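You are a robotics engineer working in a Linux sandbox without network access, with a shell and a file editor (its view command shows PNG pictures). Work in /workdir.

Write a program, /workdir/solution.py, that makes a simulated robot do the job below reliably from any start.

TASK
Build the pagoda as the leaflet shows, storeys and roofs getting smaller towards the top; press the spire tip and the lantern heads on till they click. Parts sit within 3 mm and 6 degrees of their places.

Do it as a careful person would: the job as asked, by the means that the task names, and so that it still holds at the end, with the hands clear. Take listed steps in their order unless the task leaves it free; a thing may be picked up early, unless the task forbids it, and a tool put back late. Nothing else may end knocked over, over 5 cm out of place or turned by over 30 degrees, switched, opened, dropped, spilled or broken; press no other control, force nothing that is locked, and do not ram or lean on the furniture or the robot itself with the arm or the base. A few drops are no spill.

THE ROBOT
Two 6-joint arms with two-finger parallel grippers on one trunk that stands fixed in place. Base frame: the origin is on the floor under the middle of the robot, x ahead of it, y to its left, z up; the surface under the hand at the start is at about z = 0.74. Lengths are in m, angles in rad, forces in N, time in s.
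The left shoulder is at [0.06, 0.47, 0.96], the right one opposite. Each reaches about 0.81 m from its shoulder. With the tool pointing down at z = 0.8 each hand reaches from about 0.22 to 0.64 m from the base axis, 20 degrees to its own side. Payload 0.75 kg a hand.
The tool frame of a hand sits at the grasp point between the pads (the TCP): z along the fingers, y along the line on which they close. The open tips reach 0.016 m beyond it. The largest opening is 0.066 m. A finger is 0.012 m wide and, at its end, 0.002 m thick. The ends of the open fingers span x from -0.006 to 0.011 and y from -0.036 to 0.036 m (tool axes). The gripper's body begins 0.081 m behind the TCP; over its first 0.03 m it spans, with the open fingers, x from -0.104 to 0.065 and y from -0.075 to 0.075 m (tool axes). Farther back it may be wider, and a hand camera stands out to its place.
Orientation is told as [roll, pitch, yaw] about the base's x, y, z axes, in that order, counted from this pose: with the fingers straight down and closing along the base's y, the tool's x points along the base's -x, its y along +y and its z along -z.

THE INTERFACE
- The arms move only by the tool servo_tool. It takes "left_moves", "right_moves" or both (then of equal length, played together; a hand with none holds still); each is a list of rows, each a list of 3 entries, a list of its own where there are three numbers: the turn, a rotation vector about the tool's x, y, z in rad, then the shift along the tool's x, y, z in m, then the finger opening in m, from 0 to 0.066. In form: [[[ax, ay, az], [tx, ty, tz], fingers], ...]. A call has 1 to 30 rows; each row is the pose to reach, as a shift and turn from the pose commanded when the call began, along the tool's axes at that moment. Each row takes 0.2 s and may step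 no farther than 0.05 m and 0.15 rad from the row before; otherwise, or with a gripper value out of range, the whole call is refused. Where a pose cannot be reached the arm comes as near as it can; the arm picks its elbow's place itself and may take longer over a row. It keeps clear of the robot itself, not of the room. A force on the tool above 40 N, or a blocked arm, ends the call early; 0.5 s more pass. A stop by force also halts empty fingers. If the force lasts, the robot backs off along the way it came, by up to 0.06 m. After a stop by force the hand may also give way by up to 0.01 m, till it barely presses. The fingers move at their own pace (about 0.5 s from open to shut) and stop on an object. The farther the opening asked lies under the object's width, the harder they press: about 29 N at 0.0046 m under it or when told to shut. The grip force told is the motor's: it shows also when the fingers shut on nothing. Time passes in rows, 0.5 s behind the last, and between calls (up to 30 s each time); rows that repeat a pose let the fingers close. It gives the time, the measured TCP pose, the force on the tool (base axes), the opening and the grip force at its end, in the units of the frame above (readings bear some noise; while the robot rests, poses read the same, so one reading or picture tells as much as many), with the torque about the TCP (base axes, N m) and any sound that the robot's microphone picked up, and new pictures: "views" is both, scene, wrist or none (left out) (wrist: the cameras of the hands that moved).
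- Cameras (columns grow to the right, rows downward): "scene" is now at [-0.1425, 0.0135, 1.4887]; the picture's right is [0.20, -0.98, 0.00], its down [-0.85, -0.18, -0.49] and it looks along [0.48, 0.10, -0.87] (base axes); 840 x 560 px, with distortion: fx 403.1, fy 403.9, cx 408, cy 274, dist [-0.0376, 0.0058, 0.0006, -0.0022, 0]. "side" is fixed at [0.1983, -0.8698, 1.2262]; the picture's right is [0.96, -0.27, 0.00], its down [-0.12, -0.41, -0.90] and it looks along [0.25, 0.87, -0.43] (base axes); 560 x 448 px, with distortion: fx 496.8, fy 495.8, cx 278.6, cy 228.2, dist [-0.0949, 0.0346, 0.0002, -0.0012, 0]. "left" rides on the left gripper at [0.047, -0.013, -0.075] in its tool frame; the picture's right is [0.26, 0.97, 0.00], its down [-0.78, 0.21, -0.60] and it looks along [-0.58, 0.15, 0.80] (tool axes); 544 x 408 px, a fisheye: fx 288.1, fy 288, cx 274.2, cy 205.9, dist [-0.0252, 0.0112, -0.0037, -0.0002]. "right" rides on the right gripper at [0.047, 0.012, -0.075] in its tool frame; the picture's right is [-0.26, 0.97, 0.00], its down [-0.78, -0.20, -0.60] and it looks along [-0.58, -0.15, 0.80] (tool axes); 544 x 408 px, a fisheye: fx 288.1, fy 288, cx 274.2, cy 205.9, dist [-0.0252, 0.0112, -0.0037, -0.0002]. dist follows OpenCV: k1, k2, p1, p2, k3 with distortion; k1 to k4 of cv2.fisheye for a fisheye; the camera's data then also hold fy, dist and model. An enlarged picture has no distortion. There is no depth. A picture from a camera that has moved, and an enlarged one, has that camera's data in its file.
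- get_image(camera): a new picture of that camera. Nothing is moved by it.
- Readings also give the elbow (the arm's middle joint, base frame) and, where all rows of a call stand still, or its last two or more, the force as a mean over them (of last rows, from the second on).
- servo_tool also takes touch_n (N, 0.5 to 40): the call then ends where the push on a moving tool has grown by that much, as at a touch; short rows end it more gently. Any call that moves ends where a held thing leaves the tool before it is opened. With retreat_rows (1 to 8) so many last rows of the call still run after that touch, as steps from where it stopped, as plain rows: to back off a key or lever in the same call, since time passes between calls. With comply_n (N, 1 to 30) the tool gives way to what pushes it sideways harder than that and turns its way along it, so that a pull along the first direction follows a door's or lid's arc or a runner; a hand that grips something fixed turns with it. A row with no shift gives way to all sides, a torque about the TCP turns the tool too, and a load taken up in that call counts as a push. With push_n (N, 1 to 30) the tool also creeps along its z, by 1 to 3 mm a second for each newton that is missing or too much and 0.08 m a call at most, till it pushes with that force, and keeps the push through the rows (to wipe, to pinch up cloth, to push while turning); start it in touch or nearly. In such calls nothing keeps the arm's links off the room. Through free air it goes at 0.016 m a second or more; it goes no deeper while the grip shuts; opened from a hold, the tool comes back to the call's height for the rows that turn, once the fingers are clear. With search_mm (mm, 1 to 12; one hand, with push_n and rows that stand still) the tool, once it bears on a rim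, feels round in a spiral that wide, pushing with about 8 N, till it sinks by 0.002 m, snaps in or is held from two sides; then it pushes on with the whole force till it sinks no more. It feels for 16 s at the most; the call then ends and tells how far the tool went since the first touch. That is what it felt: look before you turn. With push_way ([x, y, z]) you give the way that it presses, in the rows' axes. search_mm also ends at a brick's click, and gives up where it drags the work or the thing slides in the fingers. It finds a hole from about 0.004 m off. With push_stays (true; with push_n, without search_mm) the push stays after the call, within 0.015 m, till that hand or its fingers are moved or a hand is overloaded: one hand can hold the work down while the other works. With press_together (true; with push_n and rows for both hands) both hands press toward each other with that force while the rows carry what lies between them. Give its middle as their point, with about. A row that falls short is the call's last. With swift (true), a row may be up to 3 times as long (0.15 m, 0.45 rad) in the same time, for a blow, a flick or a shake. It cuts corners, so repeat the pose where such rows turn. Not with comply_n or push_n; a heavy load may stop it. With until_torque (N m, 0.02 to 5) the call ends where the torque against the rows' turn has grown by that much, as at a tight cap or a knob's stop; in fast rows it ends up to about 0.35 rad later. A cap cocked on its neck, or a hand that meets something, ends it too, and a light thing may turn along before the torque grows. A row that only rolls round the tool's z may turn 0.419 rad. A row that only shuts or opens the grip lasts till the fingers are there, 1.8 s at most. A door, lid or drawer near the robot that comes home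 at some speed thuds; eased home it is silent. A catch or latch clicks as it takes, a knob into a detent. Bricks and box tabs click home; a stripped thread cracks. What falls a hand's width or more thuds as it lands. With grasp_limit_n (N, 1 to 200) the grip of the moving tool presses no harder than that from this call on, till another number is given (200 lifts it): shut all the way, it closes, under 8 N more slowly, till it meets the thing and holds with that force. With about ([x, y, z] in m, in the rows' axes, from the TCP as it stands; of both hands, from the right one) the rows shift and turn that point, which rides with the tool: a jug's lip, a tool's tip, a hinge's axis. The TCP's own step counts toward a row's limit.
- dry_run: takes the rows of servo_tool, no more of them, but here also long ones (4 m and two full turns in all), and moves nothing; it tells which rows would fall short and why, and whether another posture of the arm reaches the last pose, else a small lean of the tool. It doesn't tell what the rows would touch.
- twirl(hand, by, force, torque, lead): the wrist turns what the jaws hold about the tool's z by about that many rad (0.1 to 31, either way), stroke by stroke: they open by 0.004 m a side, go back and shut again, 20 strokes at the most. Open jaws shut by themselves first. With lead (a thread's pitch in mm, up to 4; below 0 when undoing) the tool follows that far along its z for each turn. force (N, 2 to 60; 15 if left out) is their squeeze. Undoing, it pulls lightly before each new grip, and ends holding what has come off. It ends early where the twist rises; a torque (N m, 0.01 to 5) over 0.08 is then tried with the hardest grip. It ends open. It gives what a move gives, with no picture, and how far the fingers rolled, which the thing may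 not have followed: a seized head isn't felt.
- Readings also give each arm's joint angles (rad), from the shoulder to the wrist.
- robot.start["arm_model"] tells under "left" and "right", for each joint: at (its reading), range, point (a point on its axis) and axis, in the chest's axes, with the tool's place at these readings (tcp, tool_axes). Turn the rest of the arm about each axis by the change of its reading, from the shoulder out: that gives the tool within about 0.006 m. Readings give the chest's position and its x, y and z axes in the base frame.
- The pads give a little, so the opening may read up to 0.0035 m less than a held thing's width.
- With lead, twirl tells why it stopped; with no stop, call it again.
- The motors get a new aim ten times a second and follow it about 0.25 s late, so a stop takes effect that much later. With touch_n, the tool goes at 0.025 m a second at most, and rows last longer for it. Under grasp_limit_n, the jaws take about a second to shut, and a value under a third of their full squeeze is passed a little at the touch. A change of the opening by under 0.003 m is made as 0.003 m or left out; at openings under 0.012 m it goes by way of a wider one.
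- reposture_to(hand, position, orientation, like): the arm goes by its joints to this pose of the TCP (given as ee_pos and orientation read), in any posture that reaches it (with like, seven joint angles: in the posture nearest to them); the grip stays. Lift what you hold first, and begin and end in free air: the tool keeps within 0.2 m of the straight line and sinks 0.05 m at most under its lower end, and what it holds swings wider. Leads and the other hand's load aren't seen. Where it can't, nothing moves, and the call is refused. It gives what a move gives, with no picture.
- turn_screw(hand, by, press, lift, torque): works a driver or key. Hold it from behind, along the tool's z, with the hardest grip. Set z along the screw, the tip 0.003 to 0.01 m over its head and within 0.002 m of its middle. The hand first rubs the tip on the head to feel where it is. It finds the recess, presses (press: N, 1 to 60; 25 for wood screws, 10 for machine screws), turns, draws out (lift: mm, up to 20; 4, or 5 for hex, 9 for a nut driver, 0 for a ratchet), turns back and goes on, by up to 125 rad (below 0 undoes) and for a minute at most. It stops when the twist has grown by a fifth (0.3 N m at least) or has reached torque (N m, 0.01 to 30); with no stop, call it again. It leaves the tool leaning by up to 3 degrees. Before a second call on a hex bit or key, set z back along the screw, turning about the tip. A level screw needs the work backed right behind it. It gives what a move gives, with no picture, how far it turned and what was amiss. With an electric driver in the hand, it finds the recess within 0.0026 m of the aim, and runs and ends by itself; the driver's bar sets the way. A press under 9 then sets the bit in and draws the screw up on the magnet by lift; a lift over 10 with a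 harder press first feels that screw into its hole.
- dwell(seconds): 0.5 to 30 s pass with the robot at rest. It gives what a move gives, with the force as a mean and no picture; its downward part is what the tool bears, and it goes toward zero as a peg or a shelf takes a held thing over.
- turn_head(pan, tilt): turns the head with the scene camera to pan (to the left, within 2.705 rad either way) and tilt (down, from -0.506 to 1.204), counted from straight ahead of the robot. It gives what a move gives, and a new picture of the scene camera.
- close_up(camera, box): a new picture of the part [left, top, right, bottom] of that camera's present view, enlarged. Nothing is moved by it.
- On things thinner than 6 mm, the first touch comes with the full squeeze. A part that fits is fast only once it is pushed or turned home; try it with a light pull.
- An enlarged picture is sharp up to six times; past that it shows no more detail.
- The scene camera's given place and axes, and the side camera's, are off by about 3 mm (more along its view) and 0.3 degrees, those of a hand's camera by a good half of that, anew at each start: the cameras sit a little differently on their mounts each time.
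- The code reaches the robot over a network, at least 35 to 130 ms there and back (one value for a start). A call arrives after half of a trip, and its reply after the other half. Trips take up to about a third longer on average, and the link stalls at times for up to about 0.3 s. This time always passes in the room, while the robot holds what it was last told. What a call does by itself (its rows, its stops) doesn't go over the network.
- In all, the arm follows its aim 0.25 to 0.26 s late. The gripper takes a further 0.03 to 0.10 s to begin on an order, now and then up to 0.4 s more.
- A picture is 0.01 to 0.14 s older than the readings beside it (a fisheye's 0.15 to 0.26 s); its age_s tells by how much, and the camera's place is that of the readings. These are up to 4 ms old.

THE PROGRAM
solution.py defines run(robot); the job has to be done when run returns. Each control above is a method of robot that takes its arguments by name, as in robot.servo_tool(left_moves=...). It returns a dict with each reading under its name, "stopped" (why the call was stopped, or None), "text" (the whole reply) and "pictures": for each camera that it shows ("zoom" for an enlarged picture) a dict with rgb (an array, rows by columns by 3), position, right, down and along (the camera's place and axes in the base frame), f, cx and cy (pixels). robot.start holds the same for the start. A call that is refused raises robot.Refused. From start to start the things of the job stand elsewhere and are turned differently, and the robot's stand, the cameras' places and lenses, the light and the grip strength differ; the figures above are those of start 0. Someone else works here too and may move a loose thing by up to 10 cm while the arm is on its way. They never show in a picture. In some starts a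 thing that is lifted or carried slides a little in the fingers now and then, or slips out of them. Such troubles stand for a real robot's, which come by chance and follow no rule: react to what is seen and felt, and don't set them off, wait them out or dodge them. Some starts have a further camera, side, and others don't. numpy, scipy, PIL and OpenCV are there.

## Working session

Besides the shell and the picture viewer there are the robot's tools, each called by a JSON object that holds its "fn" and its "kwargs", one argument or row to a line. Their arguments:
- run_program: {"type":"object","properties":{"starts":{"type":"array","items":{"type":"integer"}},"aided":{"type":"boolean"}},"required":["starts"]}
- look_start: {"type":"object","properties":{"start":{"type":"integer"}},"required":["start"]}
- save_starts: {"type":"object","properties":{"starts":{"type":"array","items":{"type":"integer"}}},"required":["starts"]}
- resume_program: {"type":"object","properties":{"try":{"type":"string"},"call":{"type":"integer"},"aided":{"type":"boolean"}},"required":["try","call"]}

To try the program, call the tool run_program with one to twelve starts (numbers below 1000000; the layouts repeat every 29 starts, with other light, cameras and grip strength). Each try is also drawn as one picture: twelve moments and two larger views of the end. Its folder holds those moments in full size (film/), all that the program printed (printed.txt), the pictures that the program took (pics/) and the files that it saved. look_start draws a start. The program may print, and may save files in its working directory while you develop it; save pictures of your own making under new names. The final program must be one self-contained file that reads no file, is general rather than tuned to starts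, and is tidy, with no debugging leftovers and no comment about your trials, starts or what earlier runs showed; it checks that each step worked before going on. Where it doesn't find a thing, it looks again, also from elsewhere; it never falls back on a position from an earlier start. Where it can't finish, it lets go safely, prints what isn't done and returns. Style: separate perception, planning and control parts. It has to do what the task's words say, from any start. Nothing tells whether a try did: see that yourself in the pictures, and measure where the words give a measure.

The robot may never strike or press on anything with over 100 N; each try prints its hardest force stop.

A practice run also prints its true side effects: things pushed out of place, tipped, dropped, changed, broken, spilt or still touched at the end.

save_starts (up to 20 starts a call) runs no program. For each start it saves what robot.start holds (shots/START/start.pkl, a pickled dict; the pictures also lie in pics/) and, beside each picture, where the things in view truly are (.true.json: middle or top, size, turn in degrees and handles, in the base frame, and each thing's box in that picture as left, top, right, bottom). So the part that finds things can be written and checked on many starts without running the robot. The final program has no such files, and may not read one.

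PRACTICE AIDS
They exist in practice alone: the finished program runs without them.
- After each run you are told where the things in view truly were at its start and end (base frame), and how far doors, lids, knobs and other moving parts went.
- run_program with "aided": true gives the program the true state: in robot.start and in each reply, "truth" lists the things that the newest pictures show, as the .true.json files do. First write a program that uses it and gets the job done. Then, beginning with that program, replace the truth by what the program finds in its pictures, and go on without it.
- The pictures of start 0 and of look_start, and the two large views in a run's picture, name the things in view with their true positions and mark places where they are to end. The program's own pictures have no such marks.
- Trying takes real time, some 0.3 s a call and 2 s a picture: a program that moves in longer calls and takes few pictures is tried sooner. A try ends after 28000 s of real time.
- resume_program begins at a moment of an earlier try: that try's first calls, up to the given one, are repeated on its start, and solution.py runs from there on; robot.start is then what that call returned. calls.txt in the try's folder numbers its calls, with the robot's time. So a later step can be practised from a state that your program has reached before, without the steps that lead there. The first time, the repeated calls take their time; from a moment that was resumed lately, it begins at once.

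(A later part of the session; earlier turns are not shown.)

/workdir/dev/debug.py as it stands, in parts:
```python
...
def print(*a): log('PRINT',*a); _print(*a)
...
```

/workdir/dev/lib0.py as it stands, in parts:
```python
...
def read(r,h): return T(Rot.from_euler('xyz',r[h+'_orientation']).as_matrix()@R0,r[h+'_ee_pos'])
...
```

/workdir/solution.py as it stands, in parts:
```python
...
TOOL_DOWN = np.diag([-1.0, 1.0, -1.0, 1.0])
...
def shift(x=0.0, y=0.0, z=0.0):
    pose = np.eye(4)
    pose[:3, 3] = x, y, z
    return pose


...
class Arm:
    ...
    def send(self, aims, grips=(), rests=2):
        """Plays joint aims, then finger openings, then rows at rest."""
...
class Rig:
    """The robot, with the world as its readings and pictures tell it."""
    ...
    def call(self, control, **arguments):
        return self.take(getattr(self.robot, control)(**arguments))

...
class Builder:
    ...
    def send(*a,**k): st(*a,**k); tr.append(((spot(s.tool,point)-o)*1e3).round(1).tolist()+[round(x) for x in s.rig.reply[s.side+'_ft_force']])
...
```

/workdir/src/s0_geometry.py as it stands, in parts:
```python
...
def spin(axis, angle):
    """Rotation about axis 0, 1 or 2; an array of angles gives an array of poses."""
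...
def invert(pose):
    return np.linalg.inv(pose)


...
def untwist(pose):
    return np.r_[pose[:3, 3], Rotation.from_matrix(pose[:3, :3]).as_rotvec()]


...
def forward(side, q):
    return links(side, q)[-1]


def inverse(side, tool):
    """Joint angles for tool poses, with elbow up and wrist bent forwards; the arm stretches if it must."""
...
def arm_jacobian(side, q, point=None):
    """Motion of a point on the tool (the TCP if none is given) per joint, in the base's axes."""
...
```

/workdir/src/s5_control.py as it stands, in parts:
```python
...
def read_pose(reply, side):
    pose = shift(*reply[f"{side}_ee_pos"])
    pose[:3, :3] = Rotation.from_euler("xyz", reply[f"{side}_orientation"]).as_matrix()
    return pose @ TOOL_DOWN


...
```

```bash
cd /workdir; cat > dev/c2.py <<'E'
import pickle,numpy as np,sys
exec(open('dev/common.py').read())
np.set_printoptions(precision=1,suppress=True,linewidth=220,floatmode='fixed')
t,rec=pickle.load(open('runs/009_start2/rec.pkl','rb'))
print(rec[3][2]['text']); print({k:v for k,v in rec[3][2].items() if k not in('pictures','text','truth')})
f=lambda v:' '.join(f'{x*1e3:6.1f}' for x in v)
for tag,a,r in rec[:62]:
    j=np.array(r['left_joint angles'])[[0,1,3,4,5,6]]*[-1,1,1,-1,1,-1]
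    q=inverse('left',read_pose(r,'left'))
    if tag in 'ac': print(tag,'A',f(a-rec[0][1]),'| j-A',f(j-a),'| q-j',f(q-j))
E
python dev/c2.py
```

```text
time: 7.7
left_ee_pos: [0.3995, 0.1202, 0.8391]
left_orientation: [-0.003, -0.131, -0.796]
left_ft_force: [-2.5, 2.3, 1.5]
left_mean force: [-2.14, 1.57, 1.74]
left_moment: [0.09, 0.05, 0.04]
left_grip_width: 0.0661
left_grip_force: 0.0
left_joint angles: [0.799, 0.529, 0.0, 1.573, 0.003, 0.911, 0.0]
left_elbow: [0.201, 0.3251, 1.1889]
right_ee_pos: [0.4343, -0.3381, 1.0138]
right_orientation: [-0.005, 0.017, 0.0]
right_ft_force: [0.9, 0.3, 1.0]
right_mean force: [1.21, 0.15, 0.89]
right_moment: [0.0, 0.1, 0.0]
right_grip_width: 0.0661
right_grip_force: 0.1
right_joint angles: [0.339, 0.147, 0.0, 1.539, 0.002, 1.475, 0.337]
right_elbow: [0.1571, -0.4359, 1.248]
left joints allow a turn about the tool's z of: [2.967, -2.967]
chest position: [0.0001, 0.0, 0.96]
chest axes: [[1.0, 0.0, 0.0], [0.0, 1.0, 0.0], [0.0, 0.0, 1.0]]
head pan, tilt: [0.251, 0.822]
{'stopped': None, 'time': 7.7, 'left_ee_pos': [0.3995, 0.1202, 0.8391], 'left_orientation': [-0.003, -0.131, -0.796], 'left_ft_force': [-2.5, 2.3, 1.5], 'left_mean force': [-2.14, 1.57, 1.74], 'left_moment': [0.09, 0.05, 0.04], 'left_grip_width': 0.0661, 'left_grip_force': 0.0, 'left_joint angles': [0.799, 0.529, 0.0, 1.573, 0.003, 0.911, 0.0], 'left_elbow': [0.201, 0.3251, 1.1889], 'right_ee_pos': [0.4343, -0.3381, 1.0138], 'right_orientation': [-0.005, 0.017, 0.0], 'right_ft_force': [0.9, 0.3, 1.0], 'right_mean force': [1.21, 0.15, 0.89], 'right_moment': [0.0, 0.1, 0.0], 'right_grip_width': 0.0661, 'right_grip_force': 0.1, 'right_joint angles': [0.339, 0.147, 0.0, 1.539, 0.002, 1.475, 0.337], 'right_elbow': [0.1571, -0.4359, 1.248], "left joints allow a turn about the tool's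 z of": [2.967, -2.967], 'chest position': [0.0001, 0.0, 0.96], 'chest axes': [[1.0, 0.0, 0.0], [0.0, 1.0, 0.0], [0.0, 0.0, 1.0]], 'head pan, tilt': [0.251, 0.822]}
a A    0.0    0.0    0.0    0.2    9.0    0.0 | j-A   -1.2   10.8    2.9    2.8   -1.2    2.0 | q-j   -0.2   -2.6    2.5    1.1   -2.3    1.2
a A    0.0    0.0    0.0   -7.1    9.0    0.0 | j-A   -1.2   10.8    2.9    4.1    0.8   -0.0 | q-j   -0.1   -2.0    0.9   -0.3   -1.3   -1.1
a A    0.0    0.0    0.0   -3.8   -1.5    0.0 | j-A   -1.2   10.8    2.9    0.8    9.3   -0.0 | q-j   -0.3   -2.0    2.2   -0.3   -2.6   -1.3
a A    0.0    0.0    0.0    6.6   -1.8    0.0 | j-A   -1.2   10.8    5.9   -1.6    4.6   -0.0 | q-j   -0.6   -1.3    1.9    1.1   -1.0   -2.4
a A    0.0    0.0    0.0    1.0   -9.4    0.0 | j-A   -1.2   10.8    5.9   -1.0    5.2    2.0 | q-j   -0.0   -0.8    0.5   -0.3   -0.1    0.2
a A    0.0    0.0    0.0    5.1    0.8    0.0 | j-A   -1.2   10.8    5.9   -2.1    0.0    2.0 | q-j   -0.5   -1.4    2.4    0.2   -3.4   -0.5
a A    0.0    0.0    0.0   -3.4    5.8    0.0 | j-A   -1.2   10.8    5.9    5.4    6.0    2.0 | q-j   -0.9   -1.1    1.4    0.3   -0.7   -2.3
a A    0.0    0.0    0.0   -3.9   -0.9    0.0 | j-A   -1.2   10.8    5.9    0.9    6.7    2.0 | q-j   -0.6   -0.9    1.7    0.7   -2.2   -2.2
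a A    0.0    0.0    0.0   -7.3   -1.9    0.0 | j-A   -1.2   10.8    5.9    4.3    7.7    2.0 | q-j   -0.6   -0.9    1.7    0.7   -2.2   -2.2
a A    0.0    0.0    0.0   -5.9   -4.8    0.0 | j-A   -1.2   12.8    5.9    2.9   10.5   -0.0 | q-j   -0.6   -2.9    2.3    0.7   -1.9   -0.2
a A    0.0    0.0    0.0    5.0   -4.4    0.0 | j-A   -1.2   12.8    5.9   -2.0    5.2   -0.0 | q-j   -0.6   -2.9    1.6    1.5   -0.1    0.5
a A    0.0    0.0    0.0   -0.3    9.6    0.0 | j-A   -1.2   12.8    5.9    0.3    3.1    3.0 | q-j    0.1   -2.2    1.1   -0.6   -0.3    1.5
a A    0.0    0.0    0.0    9.2    4.5    0.0 | j-A   -1.2   12.8    5.9   -2.2    5.3    3.0 | q-j   -0.8   -2.5    1.7    0.7   -1.6   -0.6
a A    0.0    0.0    0.0    0.8   -4.5    0.0 | j-A   -1.2   12.8    5.9    2.2    9.2    3.0 | q-j   -0.5   -2.4    1.6    1.2   -1.6   -0.2
a A    0.0    0.0    0.0   -6.8    9.4    0.0 | j-A   -1.2   12.8    5.9    3.8   -1.6    2.0 | q-j    0.0   -2.5    2.2   -1.8   -2.2   -1.0
a A    0.0    0.0    0.0    0.3   -7.7    0.0 | j-A   -1.2   12.8    5.9   -3.3    3.4    2.0 | q-j   -0.8   -2.6    3.3    0.4   -3.1   -0.1
a A    0.0    0.0    0.0    2.5    5.5    0.0 | j-A   -1.2   12.8    5.9   -2.5   -6.8    2.0 | q-j   -0.4   -1.9    2.3   -0.3   -1.8   -0.2
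a A    0.0    0.0    0.0    2.3    8.3    0.0 | j-A   -1.2   12.8    5.9    0.7   -5.6    2.0 | q-j   -0.8   -1.7    1.5    1.6   -0.2   -1.6
a A    0.0    0.0    0.0   -9.2    0.6    0.0 | j-A   -1.2   12.8    5.9    2.2    2.2    2.0 | q-j   -1.0   -0.8   -0.0    1.3    0.5   -2.4
a A    0.0    0.0    0.0   -0.8   -8.8    0.0 | j-A   -1.2   12.8    5.9    0.8   11.5    2.0 | q-j   -0.4   -1.7    1.3   -0.3   -2.0   -0.2
c A   -0.5    1.7   -7.0    0.1    5.4   -0.6 | j-A    2.4    4.1    7.9    2.9    2.4    0.6 | q-j    0.0   -1.5    2.0    0.6   -0.9   -1.2
c A    0.2   -2.2   10.6   -0.0   -8.4    0.2 | j-A   -1.4   12.9   -0.7    7.0    4.2   -2.2 | q-j   -0.5   -2.1    1.3   -0.9   -1.6   -0.4
c A   -0.0    6.2   -9.2    0.0    2.9   -0.0 | j-A    3.9    6.5    3.0    9.0   -0.1    2.0 | q-j   -0.4   -1.5    2.1    1.3   -1.0   -1.9
c A    0.0   -0.9    6.6   -0.0   -5.7    0.0 | j-A    5.8   14.7   -7.7    0.0    8.4   10.0 | q-j    0.1   -1.1    1.2    1.0    0.5   -1.6
c A   -3.6    4.8   -4.9    0.7    0.1   -4.0 | j-A    5.5    3.9   10.8    1.3   -2.3    7.0 | q-j   -0.5   -1.8    2.4    0.1   -1.0   -1.8
c A   -2.9    1.8   -5.2    0.5    3.4   -3.2 | j-A    4.7    5.0    2.0    1.5    4.4    8.2 | q-j    0.9   -1.1    2.9    1.7   -1.2    0.5
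c A    0.6   -3.8    4.4   -0.1   -0.6    0.7 | j-A    1.2    5.6    8.4    3.1    1.4   -0.7 | q-j   -0.7   -1.1    2.2    1.9   -2.5   -1.7
c A    1.8   -4.5    5.9   -0.3   -1.4    2.0 | j-A    5.0    8.2    2.0    2.3    2.2   10.0 | q-j    0.7   -1.3    1.1   -0.4   -0.2   -0.4
c A    1.0    3.5   -6.9   -0.2    3.4    1.1 | j-A    0.9    7.2   -1.2    2.2    9.4    0.9 | q-j   -0.2   -1.6    2.0    0.2    0.2   -1.6
c A    1.1   -4.8   12.5   -0.2   -7.7    1.2 | j-A    5.7    8.6   -1.6    2.2    6.4    3.8 | q-j    0.4   -1.4    2.4   -0.7   -0.3    1.5
c A   -4.1    3.2   -1.9    0.8   -1.3   -4.5 | j-A    3.9    9.6    2.8    2.2    6.0    2.5 | q-j   -1.2   -2.0   -0.6    2.3    0.2   -2.5
c A    2.8    2.9    0.5   -0.5   -3.4    3.1 | j-A    4.0    7.8   12.4   -1.5   -5.8    5.9 | q-j    1.0   -2.1    2.4    0.6   -2.7   -0.2
c A   -1.2   -1.4    0.0    0.2    1.4   -1.4 | j-A    1.1   14.2    3.9    6.8   -2.7   -0.6 | q-j   -0.3   -1.7    0.7   -0.8   -0.4   -1.1
c A    0.3   -3.3    0.6   -0.0    2.7    0.3 | j-A    3.6    7.1    5.2    2.0    5.1   11.7 | q-j    0.3   -1.1    1.6   -1.4   -1.9   -1.2
c A    0.6    3.3   -5.0   -0.1    1.7    0.6 | j-A    3.3    9.5    3.9    3.1    3.0    4.4 | q-j   -0.5   -2.8    2.5    1.0   -1.2   -1.0
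c A   -3.2    4.1   -2.8    0.6   -1.4   -3.5 | j-A    5.0    6.6    5.7    4.4    0.1    5.5 | q-j    1.3   -0.5    0.9    0.4    1.2   -0.1
c A   -2.5    1.0    1.0    0.5   -2.1   -2.7 | j-A    6.3   21.7   -9.2    2.5    6.8    4.7 | q-j   -0.3   -1.5    1.0    1.5   -0.9   -1.1
c A    3.3   -5.1    4.8   -0.6    0.3    3.7 | j-A    7.5   10.9   -0.9   -2.4    2.5   12.3 | q-j    0.3   -1.2    2.4   -2.1   -1.6    1.3
c A    3.4   -0.4   -0.7   -0.6    1.2    3.7 | j-A    3.5    9.2    8.6    0.6   -5.4    8.3 | q-j    0.5   -2.1    3.0    0.7   -3.4   -2.1
c A    3.7    1.8   -3.2   -0.7    1.4    4.1 | j-A    9.1   11.9    2.1    0.7    3.4   11.9 | q-j   -1.4   -1.7    1.9    0.1   -1.5   -1.6
```

```bash
cd /workdir; cat > dev/c3.py <<'E'
import pickle,numpy as np,sys
exec(open('dev/common.py').read())
np.set_printoptions(precision=1,suppress=True,linewidth=220,floatmode='fixed')
t,rec=pickle.load(open('runs/009_start2/rec.pkl','rb'))
f=lambda v:' '.join(f'{x*1e3:6.1f}' for x in v)
KP=np.array([43.0, 265.0, 227.0, 10.4, 37.0, 10.4])
for tag,a,r in rec[:75]:
    j=np.array(r['left_joint angles'])[[0,1,3,4,5,6]]*[-1,1,1,-1,1,-1]
    T=read_pose(r,'left'); q=inverse('left',T)
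    tau=arm_jacobian('left',q).T@np.r_[r.get('left_mean force',r['left_ft_force']),r['left_moment']]
    A=forward('left',a); Rz=spin(2,-q[0])[:3,:3]
    e=np.r_[Rz@(T[:3,3]-A[:3,3]),Rz@untwist(T@invert(A))[3:]]
    print(tag,'A',f((a-rec[0][1])[3:5]),'| j-A',f(j-a),'| aim-A',f(j-tau/KP-a),'| e',f(e))
E
python dev/c3.py
```

```text
0 A    0.0    0.0 | j-A   -1.2   10.8   -3.1   -5.0    5.8    3.0 | aim-A    2.5   14.8    0.9    5.6   10.8    7.2 | e   -1.5   -1.5   -3.9   -3.0   12.0   -1.6
a A    0.2    9.0 | j-A   -1.2   10.8    2.9    2.8   -1.2    2.0 | aim-A   -1.5   13.4    6.3    1.9    7.9    1.1 | e   -2.1   -0.1   -5.4    3.8   10.0   -6.5
a A   -7.1    9.0 | j-A   -1.2   10.8    2.9    4.1    0.8   -0.0 | aim-A   -2.6   14.1    6.6   -4.0    6.9   -7.6 | e   -2.3   -0.0   -5.3    3.2   12.0   -2.1
a A   -3.8   -1.5 | j-A   -1.2   10.8    2.9    0.8    9.3   -0.0 | aim-A    2.9   12.4    0.6    7.1   -6.2    3.5 | e   -4.1   -0.6   -5.9    0.2   20.5   -0.5
a A    6.6   -1.8 | j-A   -1.2   10.8    5.9   -1.6    4.6   -0.0 | aim-A    0.8   14.0    8.1    4.4    7.0    3.1 | e   -4.5   -0.9   -7.0   -0.7   20.8    0.9
a A    1.0   -9.4 | j-A   -1.2   10.8    5.9   -1.0    5.2    2.0 | aim-A    1.4   12.7    5.7   -0.4   -0.9    1.5 | e   -4.4   -0.8   -6.9   -0.8   21.4   -2.7
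a A    5.1    0.8 | j-A   -1.2   10.8    5.9   -2.1    0.0    2.0 | aim-A   -2.2   12.3    3.5    3.5  -13.4    4.7 | e   -3.3   -1.1   -6.9   -1.4   14.2   -2.2
a A   -3.4    5.8 | j-A   -1.2   10.8    5.9    5.4    6.0    2.0 | aim-A    5.4   11.6    1.9    2.7  -12.4   -5.5 | e   -4.7   -0.1   -6.9    4.9   22.2   -4.6
a A   -3.9   -0.9 | j-A   -1.2   10.8    5.9    0.9    6.7    2.0 | aim-A    1.4   12.3    6.0   -4.0    1.7   -6.7 | e   -4.7   -0.6   -7.1    1.4   21.9   -2.4
a A   -7.3   -1.9 | j-A   -1.2   10.8    5.9    4.3    7.7    2.0 | aim-A    3.7   11.3    4.6   -1.3    1.0   -8.1 | e   -4.9   -0.1   -7.2    4.3   22.9   -4.1
a A   -5.9   -4.8 | j-A   -1.2   12.8    5.9    2.9   10.5   -0.0 | aim-A    3.0   11.4   -2.8    2.0  -20.6   -6.8 | e   -5.7   -0.3   -7.4    3.1   26.8   -3.4
a A    5.0   -4.4 | j-A   -1.2   12.8    5.9   -2.0    5.2   -0.0 | aim-A   -1.8   13.4    3.2    0.2   -6.4   -1.2 | e   -4.8   -0.9   -7.1   -0.3   22.4   -2.1
a A   -0.3    9.6 | j-A   -1.2   12.8    5.9    0.3    3.1    3.0 | aim-A   -2.7   13.0    2.2   -4.2  -11.7    5.2 | e   -4.3   -0.6   -7.2    0.3   20.4   -5.3
a A    9.2    4.5 | j-A   -1.2   12.8    5.9   -2.2    5.3    3.0 | aim-A   -3.0   13.8    2.8   -1.3  -11.7    4.3 | e   -4.6   -1.2   -7.3   -1.0   21.5   -3.6
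a A    0.8   -4.5 | j-A   -1.2   12.8    5.9    2.2    9.2    3.0 | aim-A    1.1   13.1    1.6   -5.3  -10.5   -6.1 | e   -5.3   -0.3   -7.4    3.3   25.5   -6.2
a A   -6.8    9.4 | j-A   -1.2   12.8    5.9    3.8   -1.6    2.0 | aim-A    0.0   13.9    3.2   -1.1  -14.9   -3.1 | e   -3.3   -0.2   -7.2    1.9   14.6   -3.1
a A    0.3   -7.7 | j-A   -1.2   12.8    5.9   -3.3    3.4    2.0 | aim-A   -2.8   13.9    3.3   -6.7  -12.2   -0.6 | e   -4.5   -1.4   -7.6   -2.3   19.7   -2.3
a A    2.5    5.5 | j-A   -1.2   12.8    5.9   -2.5   -6.8    2.0 | aim-A    0.4   15.4    9.7    2.2    3.8    1.6 | e   -2.4   -1.2   -7.4   -2.1   10.5   -1.9
a A    2.3    8.3 | j-A   -1.2   12.8    5.9    0.7   -5.6    2.0 | aim-A   -3.1   14.1    5.8    3.4   -7.8    5.3 | e   -2.7   -0.6   -7.4    2.0   12.7   -3.5
a A   -9.2    0.6 | j-A   -1.2   12.8    5.9    2.2    2.2    2.0 | aim-A    1.0   11.8    1.8   -8.7  -13.2   -7.5 | e   -4.0   -0.5   -7.6    2.9   20.4   -3.5
a A   -0.8   -8.8 | j-A   -1.2   12.8    5.9    0.8   11.5    2.0 | aim-A   -0.7   13.3    2.8    3.6   -3.9    1.5 | e   -5.7   -0.7   -7.8    0.7   27.8   -3.6
b A    2.8    7.1 | j-A   -1.2   12.8    5.9    0.2   -2.3   10.0 | aim-A    3.0   15.3    9.2   -3.1    5.2    2.0 | e   -3.1   -0.8   -7.4    1.6   13.9  -11.2
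b A    1.9   -4.8 | j-A   -1.2   12.8    5.9    1.1    2.6    5.0 | aim-A    0.3   13.8    5.5    6.1   -1.4    1.3 | e   -4.1   -0.3   -7.5    2.4   20.8   -6.6
b A    6.8    0.2 | j-A   -1.2   12.8    5.9    2.2    4.6    9.0 | aim-A   -0.1   13.7    4.6   -1.8   -2.2    3.2 | e   -4.6   -0.4   -7.8    3.2   22.8  -10.5
b A    0.2    5.1 | j-A   -1.2   12.8    5.9   -0.2    4.7    5.0 | aim-A    2.2   13.3    3.9   -0.3   -4.1   -1.5 | e   -4.5   -0.9   -7.7   -0.2   20.9   -5.0
b A   -7.0    6.4 | j-A   -1.2   12.8    5.9    2.0    8.4    5.0 | aim-A    1.7   12.2    0.5    6.8  -11.8    0.9 | e   -5.5   -0.4   -7.8    2.1   24.6   -7.2
b A    3.7    5.7 | j-A   -1.2   12.8    5.9    3.3    2.0   -3.0 | aim-A   -8.1   13.5    4.4   -8.5   -5.8   -6.7 | e   -4.5   -0.1   -7.5    3.8   20.3   -0.4
b A   -6.2    6.0 | j-A   -1.2   13.8    5.9    1.2   -1.3    7.0 | aim-A    0.2   14.1    3.0   -8.5  -15.5   -3.0 | e   -3.6   -0.7   -7.9    2.4   15.9   -6.7
b A   -6.2   -8.4 | j-A   -1.2   13.8    5.9    1.2    7.1    2.0 | aim-A   -5.6   13.6    1.5   -4.2  -13.0   -2.9 | e   -5.3   -0.7   -8.4    2.3   26.4   -2.7
b A    7.1    7.2 | j-A   -1.2   13.8    5.9    1.9    5.5    3.0 | aim-A   -2.0   13.6    2.7    0.4   -8.9    0.3 | e   -5.0   -0.3   -7.9    2.9   24.7   -5.4
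b A    7.5   -0.6 | j-A   -1.2   13.8    5.9    1.5    1.3   -0.0 | aim-A    1.0   15.9    6.5    1.9    0.3   -4.5 | e   -4.1   -0.6   -8.2    0.5   19.5   -2.4
b A   -4.5   -9.9 | j-A   -1.2   13.8    5.9    1.5    0.6    3.0 | aim-A    0.6   15.4    5.1    2.1   -5.9    1.1 | e   -4.3   -0.6   -8.3    0.9   19.9   -3.9
b A    2.9    4.4 | j-A   -1.2   13.8    5.9   -2.9    3.4   10.0 | aim-A   -5.5   13.8    1.9  -13.4  -13.7    2.6 | e   -4.4   -1.2   -8.5   -0.4   21.6  -10.4
b A    6.7   -4.4 | j-A   -1.2   13.8    5.9    2.3    3.1   -0.0 | aim-A    2.5   14.8    3.8   -1.9   -8.6   -9.7 | e   -4.6   -0.2   -8.6    1.2   21.3   -1.8
b A   -5.7    2.8 | j-A   -1.2   13.8    5.9    2.7   -2.0    7.0 | aim-A    1.3   16.2    7.4   -4.8   -2.4   -0.5 | e   -3.3   -0.3   -8.1    3.0   16.2   -8.3
b A    6.1    9.3 | j-A   -1.2   13.8    5.9    2.9    2.5    2.0 | aim-A    0.8   14.4    2.9    7.7  -13.0    0.5 | e   -4.3   -0.4   -8.7    1.7   20.7   -4.2
b A   -7.0   -0.4 | j-A   -1.2   15.8    5.9    2.0    5.1    9.0 | aim-A   -1.5   14.6    0.1   -5.9  -17.7    0.4 | e   -4.8   -0.6   -8.8    3.1   25.3   -9.1
b A    7.9   -1.5 | j-A   -1.2   15.8    5.9   -2.9    0.3   12.0 | aim-A    0.3   16.8    5.4   -8.7   -6.1    4.9 | e   -4.2   -1.1   -8.7    0.2   20.5  -12.2
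b A    1.8   -9.5 | j-A   -1.2   15.8    5.9    1.2    7.3    7.0 | aim-A   -0.3   15.8    2.4   -2.9   -5.7    3.7 | e   -5.6   -0.6   -8.9    2.5   26.5   -8.7
b A    3.5    8.4 | j-A   -1.2   15.8    5.9   -1.5    4.4    5.0 | aim-A   -1.7   16.1    6.5  -10.0    5.3   -1.1 | e   -5.1   -0.8   -8.9    0.0   24.6   -6.0
b A    6.5    7.7 | j-A   -1.2   15.8    5.9    0.5    9.1    7.0 | aim-A    0.5   15.0    2.3  -11.6   -2.9   -3.4 | e   -5.8   -0.5   -9.5    1.4   28.3   -7.9
c A    0.1    5.4 | j-A    2.4    4.1    7.9    2.9    2.4    0.6 | aim-A   -3.2    7.2    9.7   -9.2    3.3   -4.2 | e   -4.0    1.7   -4.2    3.0   14.0    1.3
c A   -0.0   -8.4 | j-A   -1.4   12.9   -0.7    7.0    4.2   -2.2 | aim-A   -3.0   17.2    3.2   -5.9    8.2   -8.9 | e   -2.0    0.0   -5.6    4.9   14.0   -2.4
c A    0.0    2.9 | j-A    3.9    6.5    3.0    9.0   -0.1    2.0 | aim-A   -2.1   11.1    7.1   -5.0    4.6   -3.1 | e   -2.1    3.3   -3.9    8.9    9.0   -1.8
c A   -0.0   -5.7 | j-A    5.8   14.7   -7.7    0.0    8.4   10.0 | aim-A    2.6   18.4   -4.3  -15.1   12.1   -0.0 | e   -1.1    3.0   -5.0    2.1   16.0   -2.9
c A    0.7    0.1 | j-A    5.5    3.9   10.8    1.3   -2.3    7.0 | aim-A    3.1    8.4   15.4  -11.8    4.2   -1.2 | e   -4.2    2.7   -4.7    2.0   12.0   -0.9
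c A    0.5    3.4 | j-A    4.7    5.0    2.0    1.5    4.4    8.2 | aim-A    2.6    9.4    6.2  -12.5    9.8   -0.2 | e   -2.8    3.3   -3.4    4.0   12.0   -4.6
c A   -0.1   -0.6 | j-A    1.2    5.6    8.4    3.1    1.4   -0.7 | aim-A    1.6    9.4   11.3   -2.4    2.4   -4.1 | e   -4.0    1.0   -5.2    4.0   14.0    0.4
c A   -0.3   -1.4 | j-A    5.0    8.2    2.0    2.3    2.2   10.0 | aim-A    0.6   12.7    6.1  -10.0    6.7    6.5 | e   -2.3    3.1   -4.3    3.1   12.0   -4.7
c A   -0.2    3.4 | j-A    0.9    7.2   -1.2    2.2    9.4    0.9 | aim-A   -0.9   10.2    0.7  -11.3    9.7   -7.4 | e   -2.8    0.7   -3.3    2.0   16.0    0.1
c A   -0.2   -7.7 | j-A    5.7    8.6   -1.6    2.2    6.4    3.8 | aim-A   -0.6   12.3    1.6  -12.1    8.3    0.3 | e   -2.3    3.2   -3.9    2.1   14.0    0.1
c A    0.8   -1.3 | j-A    3.9    9.6    2.8    2.2    6.0    2.5 | aim-A    2.9   13.5    6.7  -13.5   11.4   -9.7 | e   -2.9    2.0   -4.5    3.9   16.0    0.4
c A   -0.5   -3.4 | j-A    4.0    7.8   12.4   -1.5   -5.8    5.9 | aim-A   -2.4   11.6   15.3  -14.5   -2.8    1.0 | e   -4.2    2.3   -6.8    0.1   12.0   -0.2
c A    0.2    1.4 | j-A    1.1   14.2    3.9    6.8   -2.7   -0.6 | aim-A   -2.2   17.0    4.6   -7.9   -5.3   -9.6 | e   -2.4    1.4   -7.4    5.0   14.0   -0.4
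c A   -0.0    2.7 | j-A    3.6    7.1    5.2    2.0    5.1   11.7 | aim-A    3.3   11.0    9.1   -6.9   10.4    4.6 | e   -3.7    2.0   -5.0    2.1   16.0   -6.9
c A   -0.1    1.7 | j-A    3.3    9.5    3.9    3.1    3.0    4.4 | aim-A   -1.3   13.3    7.1  -10.2    5.7   -4.2 | e   -3.4    2.0   -5.2    4.0   15.0   -2.6
c A    0.6   -1.4 | j-A    5.0    6.6    5.7    4.4    0.1    5.5 | aim-A    1.4   10.9    9.1   -7.1    5.6    2.0 | e   -3.3    3.9   -4.9    5.0   14.0   -1.4
c A    0.5   -2.1 | j-A    6.3   21.7   -9.2    2.5    6.8    4.7 | aim-A    3.6   25.2   -7.7  -12.6    3.1   -5.4 | e   -0.7    3.6   -7.8    4.0   18.0    0.4
c A   -0.6    0.3 | j-A    7.5   10.9   -0.9   -2.4    2.5   12.3 | aim-A    5.3   14.9    2.8   -8.5    7.4    5.2 | e   -1.8    3.1   -5.2   -1.8   12.0   -3.4
c A   -0.6    1.2 | j-A    3.5    9.2    8.6    0.6   -5.4    8.3 | aim-A   -0.6   13.4   12.4  -13.4   -1.0    0.3 | e   -3.2    2.1   -6.6    2.1   10.0   -2.9
c A   -0.7    1.4 | j-A    9.1   11.9    2.1    0.7    3.4   11.9 | aim-A    5.4   15.8    4.7  -12.1    3.8    4.8 | e   -2.9    3.9   -6.2    2.2   16.0   -2.9
d A   -0.0   52.1 | j-A    8.8   33.3   12.5    0.0    4.6   12.0 | aim-A    5.1   27.4    8.7  -18.4    4.5    2.7 | e   -8.9    4.2  -20.1    2.5   51.0   -2.9
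d A    0.0    0.0 | j-A    6.8    8.8    0.9   -0.0    2.8   10.0 | aim-A    3.7   12.9    4.7  -15.2    6.9    1.6 | e   -2.5    3.1   -4.8    2.1   14.0   -2.9
d A   -0.0   -5.1 | j-A    6.8   12.5   -0.9    0.0    3.9   10.0 | aim-A    2.0   15.9    1.5  -14.3    3.1    3.0 | e   -2.7    3.2   -5.6    0.1   16.0   -3.2
d A   -0.0  -10.2 | j-A    6.8   13.1   -2.7    0.0    6.0   10.0 | aim-A    5.2   16.6   -0.7  -10.1    4.2    7.1 | e   -2.2    3.0   -5.7    0.1   16.0   -3.2
d A   -0.0  -15.3 | j-A    6.8   12.7   -4.4    0.0    9.1   10.0 | aim-A    5.4   16.6   -2.8  -11.2    5.0    1.9 | e   -2.3    3.1   -5.1    0.1   17.0   -3.2
d A   -0.0  -20.4 | j-A    6.8   13.3   -6.1    0.0    9.2   10.0 | aim-A    3.0   17.7   -2.9  -10.7   10.4    5.0 | e   -1.7    3.1   -4.8    0.1   15.0   -3.2
d A   -0.0  -25.4 | j-A    6.8   12.9   -7.7    0.0    9.2   10.0 | aim-A   -0.8   16.6   -4.9  -21.1   10.2    0.8 | e   -1.1    3.0   -4.4    0.1   14.0   -3.2
d A   -0.0   52.9 | j-A    3.8   44.8    7.8    0.0   -1.2    9.0 | aim-A   -0.5   38.2    3.5   -9.5   -1.5    6.9 | e   -7.3    2.1  -23.3    0.3   49.0   -3.2
d A   -0.0    0.8 | j-A    3.8   16.3   -5.8   -0.0    4.0    7.0 | aim-A   -1.1   20.1   -2.1  -10.6    8.8    3.9 | e   -0.5    1.9   -6.3    0.1   12.0   -3.2
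d A   -0.0   -4.4 | j-A    3.8   17.0   -7.7    0.0    5.1    7.0 | aim-A    2.8   21.6   -3.7   -9.7    8.7   -0.1 | e   -0.5    1.9   -5.7    0.1   12.0   -3.2
d A   -0.0   -9.5 | j-A    3.8   13.6   -7.4    0.0    7.2    7.0 | aim-A    2.6   18.5   -3.3   -2.2   11.1    6.9 | e   -0.9    1.9   -5.0    0.1   14.0   -3.2
d A   -0.0  -14.6 | j-A    3.8   15.2   -2.2    0.0    5.3    7.0 | aim-A    1.7   19.2    2.1   -9.0   12.1    1.9 | e   -2.5    1.9   -7.1    0.1   17.0   -3.2
d A   -0.0  -19.6 | j-A    3.8   13.9   -2.8   -0.0    6.4    7.0 | aim-A    2.8   18.2    0.8   -2.7    9.8    6.0 | e   -2.4    1.9   -5.6    0.1   16.0   -3.2
d A    0.0  -24.7 | j-A    3.8   11.4   -2.5   -0.0    4.5    7.0 | aim-A    3.0   16.5    2.3   -5.2   10.7    3.9 | e   -1.7    1.8   -5.1    0.1   14.0   -3.2
```

```bash
cd /workdir; cat > dev/c4.py <<'E'
import pickle,numpy as np,sys
exec(open('dev/common.py').read())
t,rec=pickle.load(open('runs/009_start2/rec.pkl','rb'))
f=lambda v:' '.join(f'{x*1e3:7.1f}' for x in v)
KP=np.array([43.0, 265.0, 227.0, 10.4, 37.0, 10.4])
A0=forward('left',rec[0][1])
for tag,a,r in rec[41:]:
    j=np.array(r['left_joint angles'])[[0,1,3,4,5,6]]*[-1,1,1,-1,1,-1]
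    T=read_pose(r,'left'); q=inverse('left',T)
    tau=arm_jacobian('left',q).T@np.r_[r.get('left_mean force',r['left_ft_force']),r['left_moment']]
    A=forward('left',a); Rz=spin(2,-rec[0][1][0])[:3,:3]
    print(tag,'A',f(Rz@(A-A0)[:3,3]),'| T',f(Rz@(T-A0)[:3,3]),'| e',f(Rz@(T-A)[:3,3]),'| F',np.round(Rz@r['left_mean force'],1),r['time'])
E
python dev/c4.py | head -64
```

```text
c A     1.2    -0.3     1.1 | T    -2.9     1.5    -3.1 | e    -4.0     1.7    -4.2 | F [-0.4  0.6  1.6] 58.5
c A    -1.8     0.1    -1.7 | T    -3.8     0.1    -7.3 | e    -2.0     0.0    -5.6 | F [0.9 0.3 2.3] 60.5
c A     1.9    -0.0    -0.5 | T    -0.3     3.3    -4.4 | e    -2.1     3.3    -3.9 | F [0.9 0.6 2.4] 62.5
c A    -1.1     0.0    -1.3 | T    -2.2     3.0    -6.3 | e    -1.1     3.0    -5.0 | F [0.9 0.5 2. ] 64.6
c A     1.1    -1.7    -1.0 | T    -3.1     1.0    -5.7 | e    -4.2     2.7    -4.7 | F [1.3 0.4 2.3] 66.6
c A     0.9    -1.3     0.5 | T    -1.9     1.9    -2.9 | e    -2.8     3.2    -3.4 | F [1.1 0.4 2.3] 68.6
c A    -1.0     0.3     0.6 | T    -5.0     1.3    -4.6 | e    -4.0     1.0    -5.2 | F [0.3 0.  2.1] 70.6
c A    -1.2     0.8     0.5 | T    -3.5     4.0    -3.8 | e    -2.3     3.1    -4.3 | F [0.9 0.5 2.4] 72.6
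c A     1.3     0.4     0.2 | T    -1.5     1.1    -3.1 | e    -2.8     0.7    -3.3 | F [-0.2  0.3  1.7] 74.7
c A    -2.3     0.5    -1.0 | T    -4.6     3.7    -4.9 | e    -2.3     3.2    -3.9 | F [0.7 0.6 2.1] 76.7
c A     0.5    -1.9    -1.0 | T    -2.3     0.1    -5.5 | e    -2.9     2.0    -4.5 | F [1.1 0.3 2. ] 78.7
c A     0.2     1.3    -1.5 | T    -4.0     3.6    -8.3 | e    -4.2     2.3    -6.8 | F [0.2 0.7 2. ] 80.7
c A    -0.1    -0.6     0.7 | T    -2.6     0.8    -6.7 | e    -2.4     1.4    -7.4 | F [-1.   0.5  1.7] 82.7
c A    -0.4     0.1     1.4 | T    -4.1     2.1    -3.6 | e    -3.7     2.0    -5.0 | F [1.1 0.2 2. ] 84.7
c A     1.0     0.3    -0.2 | T    -2.4     2.3    -5.4 | e    -3.4     2.0    -5.2 | F [0.6 0.6 2.1] 86.7
c A     0.7    -1.5    -1.2 | T    -2.5     2.4    -6.1 | e    -3.3     3.9    -4.9 | F [0.3 0.4 2.1] 88.8
c A    -0.1    -1.1    -0.7 | T    -0.8     2.4    -8.5 | e    -0.7     3.6    -7.8 | F [-0.5  0.4  2.2] 90.8
c A    -1.1     1.5     1.1 | T    -3.0     4.7    -4.1 | e    -1.8     3.1    -5.2 | F [0.8 0.4 2.1] 92.8
c A     0.1     1.6     0.4 | T    -3.1     3.7    -6.2 | e    -3.2     2.1    -6.6 | F [0.9 0.5 2.2] 94.8
c A     0.6     1.7     0.0 | T    -2.3     5.6    -6.2 | e    -3.0     3.9    -6.2 | F [0.1 0.5 2.2] 96.8
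d A    -0.0     0.0    20.0 | T    -9.0     4.1    -0.1 | e    -9.0     4.1   -20.1 | F [ 0.2  0.5 -3.3] 98.0
d A     0.0     0.0     0.0 | T    -2.5     3.1    -4.8 | e    -2.5     3.1    -4.8 | F [0.9 0.4 2.2] 99.2
d A     0.0     0.0    -2.0 | T    -2.7     3.2    -7.6 | e    -2.7     3.2    -5.6 | F [0.2 0.6 2.1] 100.5
d A    -0.0    -0.0    -4.0 | T    -2.2     3.0    -9.7 | e    -2.2     3.0    -5.7 | F [-0.2  0.2  2.1] 101.7
d A    -0.0     0.0    -6.0 | T    -2.3     3.0   -11.1 | e    -2.3     3.0    -5.1 | F [-0.6  0.3  2.4] 102.9
d A    -0.0     0.0    -8.0 | T    -1.7     3.1   -12.8 | e    -1.7     3.1    -4.8 | F [0.4 0.4 2.4] 104.1
d A    -0.0     0.0   -10.0 | T    -1.1     3.0   -14.4 | e    -1.1     3.0    -4.4 | F [0.4 0.9 2.1] 105.3
d A    -0.0     0.0    20.3 | T    -7.3     2.1    -3.0 | e    -7.3     2.1   -23.3 | F [ 0.1  0.4 -3.7] 106.5
d A    -0.0     0.0     0.3 | T    -0.5     1.9    -6.0 | e    -0.5     1.9    -6.3 | F [1.  0.5 2. ] 107.8
d A    -0.0     0.0    -1.7 | T    -0.5     1.9    -7.4 | e    -0.5     1.9    -5.7 | F [0.8 0.2 2.5] 109.0
d A    -0.0     0.0    -3.7 | T    -1.0     1.9    -8.7 | e    -1.0     1.9    -5.0 | F [0.8 0.1 2.6] 110.2
d A    -0.0     0.0    -5.7 | T    -2.5     1.8   -12.8 | e    -2.5     1.8    -7.1 | F [1.4 0.3 1.9] 111.4
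d A    -0.0    -0.0    -7.7 | T    -2.4     1.8   -13.3 | e    -2.4     1.8    -5.6 | F [0.6 0.1 2.3] 112.6
d A    -0.0     0.0    -9.7 | T    -1.7     1.8   -14.8 | e    -1.7     1.8    -5.1 | F [1.3 0.1 2.6] 113.8
d A    -0.0     0.0    20.6 | T    -7.0     1.4    -1.6 | e    -7.0     1.4   -22.2 | F [ 0.1  1.  -3.8] 115.0
d A    -0.0     0.0     0.6 | T    -0.6     1.5    -5.3 | e    -0.6     1.5    -5.9 | F [1.1 0.5 2. ] 116.2
d A    -0.0     0.0    -1.4 | T    -1.4     1.4    -7.3 | e    -1.4     1.4    -5.9 | F [0.4 0.2 2. ] 117.5
d A    -0.0     0.0    -3.4 | T    -1.7     1.4    -8.9 | e    -1.7     1.4    -5.5 | F [0.4 0.1 2.2] 118.7
d A    -0.0     0.0    -5.4 | T    -1.7     1.4   -11.3 | e    -1.7     1.4    -5.9 | F [0.8 0.4 2.3] 119.9
d A    -0.0     0.0    -7.4 | T    -2.6     1.3   -14.0 | e    -2.6     1.3    -6.6 | F [1.2 0.3 2.1] 121.1
d A    -0.0     0.0    -9.4 | T    -1.8     1.4   -15.6 | e    -1.8     1.4    -6.2 | F [ 0.3 -0.1  2.2] 122.5
d A    -0.0    -0.0    20.9 | T    -8.8     1.4    -0.4 | e    -8.8     1.4   -21.3 | F [ 0.5 -0.  -3.4] 123.7
d A    -0.0    -0.0     0.9 | T    -2.9     1.5    -3.6 | e    -2.9     1.5    -4.5 | F [ 0.4 -0.2  2.2] 124.9
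d A    -0.0     0.0    -1.1 | T    -2.7     1.5    -6.0 | e    -2.7     1.5    -4.9 | F [ 1.  -0.2  2.2] 126.1
d A    -0.0     0.0    -3.1 | T    -3.0     1.5    -9.0 | e    -3.0     1.5    -5.9 | F [-0.5 -0.   2. ] 127.3
d A    -0.0     0.0    -5.1 | T    -2.2     1.4   -10.1 | e    -2.2     1.4    -5.0 | F [0.7 0.  2.1] 128.5
d A    -0.0     0.0    -7.1 | T    -3.0     1.3   -12.0 | e    -3.0     1.3    -4.9 | F [0.8 0.1 2. ] 129.7
d A    -0.0     0.0    -9.1 | T    -2.9     1.4   -15.4 | e    -2.9     1.4    -6.3 | F [-0.4  0.2  2.2] 130.9
d A    -0.0     0.0    21.2 | T    -7.2     1.5    -0.3 | e    -7.2     1.5   -21.5 | F [-0.   0.2 -3.4] 132.1
d A    -0.0     0.0     1.2 | T    -2.4     1.3    -3.3 | e    -2.4     1.3    -4.5 | F [1.8 0.1 1.8] 133.3
d A     0.0     0.0    -0.8 | T    -3.0     1.3    -5.3 | e    -3.0     1.3    -4.5 | F [0.9 0.2 2.4] 134.5
d A    -0.0     0.0    -2.8 | T    -2.9     1.3    -7.6 | e    -2.9     1.3    -4.8 | F [0.9 0.4 2.1] 135.8
d A    -0.0     0.0    -4.8 | T    -3.2     1.4   -10.2 | e    -3.2     1.4    -5.4 | F [ 0.2 -0.1  2.2] 137.0
d A    -0.0     0.0    -6.8 | T    -2.6     1.3   -11.7 | e    -2.6     1.3    -4.9 | F [ 0.6 -0.1  2.6] 138.2
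d A    -0.0     0.0    -8.8 | T    -2.2     1.4   -14.3 | e    -2.2     1.4    -5.5 | F [1.1 0.3 2.4] 139.4
d A    -0.0     0.0    21.5 | T    -9.7     1.5    -1.0 | e    -9.7     1.5   -22.5 | F [ 0.3  0.2 -3.5] 140.6
d A    -0.0     0.0     1.5 | T    -1.8     1.6    -4.2 | e    -1.8     1.6    -5.7 | F [0.6 0.1 1.8] 141.8
d A     0.0     0.0    -0.5 | T    -1.9     1.3    -6.9 | e    -1.9     1.3    -6.4 | F [0.4 0.2 2.1] 143.0
d A    -0.0     0.0    -2.5 | T    -2.5     1.4    -8.3 | e    -2.5     1.4    -5.8 | F [1.3 0.5 2.3] 144.2
d A    -0.0     0.0    -4.5 | T    -2.2     1.6    -9.5 | e    -2.2     1.6    -5.0 | F [ 0.7 -0.1  2.2] 145.4
d A    -0.0     0.0    -6.5 | T    -2.2     1.4   -12.0 | e    -2.2     1.4    -5.5 | F [ 0.9 -0.   2.1] 146.6
d A    -0.0     0.0    -8.5 | T    -2.0     1.4   -13.7 | e    -2.0     1.4    -5.2 | F [0.7 0.  2. ] 147.8
d A    -0.0     0.0    21.8 | T    -7.7     1.5    -0.6 | e    -7.7     1.5   -22.4 | F [ 0.1  0.3 -3.6] 149.0
d A    -0.0     0.0     1.8 | T    -1.4     1.6    -4.9 | e    -1.4     1.6    -6.7 | F [1.4 0.6 1.9] 150.2
```

```bash
cd /workdir; cat > dev/x1.py <<'E'
import pickle
def run(robot):
    rig=Rig(robot); arm=rig.arms['left']; rec=[]
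    M0=shift(.40,.15,.90)@spin(2,-.75)@TOOL_DOWN; q0=inverse('left',M0)
    arm.send([q0])
    def go(tag,qs,**k):
        o=invert(forward('left',arm.aim)); st=[untwist(o@forward('left',q)).tolist() if abs(q-arm.aim).max()>0 else [0.]*6 for q in qs]
        r=rig.call('servo_tool',views='none',left_moves=[[s[3:],s[:3],arm.grip] for s in st],**k); arm.aim=qs[-1]
        r.pop('pictures',0); r.pop('truth',0); rec.append((tag,arm.aim.copy(),r))
        if r['stopped']: print(tag,r['stopped'])
    k=np.array([.02,-.04,-.03,.02,.04,.03])
    for i in range(6): go('same',[q0+k,q0+k,q0+k/2,q0,q0,q0])
    for i in range(8): go('zero',[arm.aim]*3)
    for i in range(8): go('tiny',[arm.aim+[0,0,0,0,0,1e-5]]*3)
    for i in range(8): go('small',[arm.aim+[0,0,0,0,0,3e-3]]*3)
    for i in range(5): go('shift',[inverse('left',shift(0,0,1e-4)@forward('left',arm.aim))]*3)
    for i in range(3): go('long',[q0+k,q0+k,q0+k/2]+[q0]*15)
    for i in range(5): go('slow',[q0+k,q0+k]+[q0+k*x for x in np.linspace(.5,0,8)]+[q0]*2)
    for i in range(5): go('touch',[q0+k,q0+k,q0+k/2,q0,q0,q0],touch_n=30)
    for i in range(5): go('comply',[q0+k,q0+k,q0+k/2,q0,q0,q0],comply_n=25)
    arm.aim=q0
    for i in range(6):
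        go('out',[q0+k,q0+k])
        r=rig.call('reposture_to',hand='left',position=M0[:3,3].tolist(),orientation=Rotation.from_matrix((M0@TOOL_DOWN)[:3,:3]).as_euler('xyz').tolist()); arm.aim=q0
        r.pop('pictures',0); r.pop('truth',0); rec.append(('repo',q0,r))
    pickle.dump((q0,rec),open('rec.pkl','wb'))
E
cat src/s[0-5]_*.py dev/x1.py > solution.py
```

```text
(no output)
```

{"fn": "run_program", "kwargs": {
  "starts": [24],
  "aided": true
}}

```text
start 24: the program ran to its end; ended at 116 s after 66 calls; force stops 0; side effects: none; picture: runs/012_start24/film.png
truly, at the start (base frame, m): pagoda base middle [0.405, 0.164, 0.76], turned -83.0 degrees; stone stairs middle [0.28, 0.0, 0.761], turned -90.0 degrees; first storey middle [0.5, -0.17, 0.758], turned -90.0 degrees; first roof middle [0.516, 0.334, 0.762], turned -176.0 degrees; second storey middle [0.425, 0.0, 0.758], turned -90.0 degrees; second roof middle [0.379, 0.358, 0.762], turned -92.0 degrees; third storey middle [0.425, -0.085, 0.758], turned -90.0 degrees; third roof middle [0.558, 0.5, 0.762], turned 9.0 degrees; fourth storey middle [0.491, -0.018, 0.758], turned 56.0 degrees; fourth roof middle [0.308, 0.51, 0.762], turned -92.0 degrees; fifth storey middle [0.599, -0.12, 0.752], turned -4.0 degrees; fifth roof middle [0.416, 0.592, 0.759], turned -119.0 degrees; spire middle [0.425, -0.175, 0.777], turned -90.0 degrees; spire ring middle [0.398, -0.258, 0.746], turned 136.0 degrees; spire ring middle [0.35, -0.055, 0.752], turned -90.0 degrees; spire ring middle [0.364, -0.106, 0.752], turned -5.0 degrees
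truly, at the end (base frame, m): pagoda base middle [0.405, 0.164, 0.76], turned -83.0 degrees; stone stairs middle [0.28, 0.0, 0.761], turned -90.0 degrees; first storey middle [0.5, -0.17, 0.758], turned -90.0 degrees; first roof middle [0.516, 0.334, 0.762], turned -176.0 degrees; second storey middle [0.425, 0.0, 0.758], turned -90.0 degrees; second roof middle [0.379, 0.358, 0.762], turned -92.0 degrees; third storey middle [0.425, -0.085, 0.758], turned -90.0 degrees; third roof middle [0.558, 0.5, 0.762], turned 9.0 degrees; fourth storey middle [0.491, -0.018, 0.758], turned 56.0 degrees; fourth roof middle [0.308, 0.51, 0.762], turned -92.0 degrees; fifth storey middle [0.599, -0.12, 0.752], turned -4.0 degrees; fifth roof middle [0.416, 0.592, 0.759], turned -119.0 degrees; spire middle [0.425, -0.175, 0.777], turned -90.0 degrees; spire ring middle [0.398, -0.258, 0.746], turned 136.0 degrees; spire ring middle [0.35, -0.055, 0.752], turned -90.0 degrees; spire ring middle [0.364, -0.106, 0.752], turned -5.0 degrees
```

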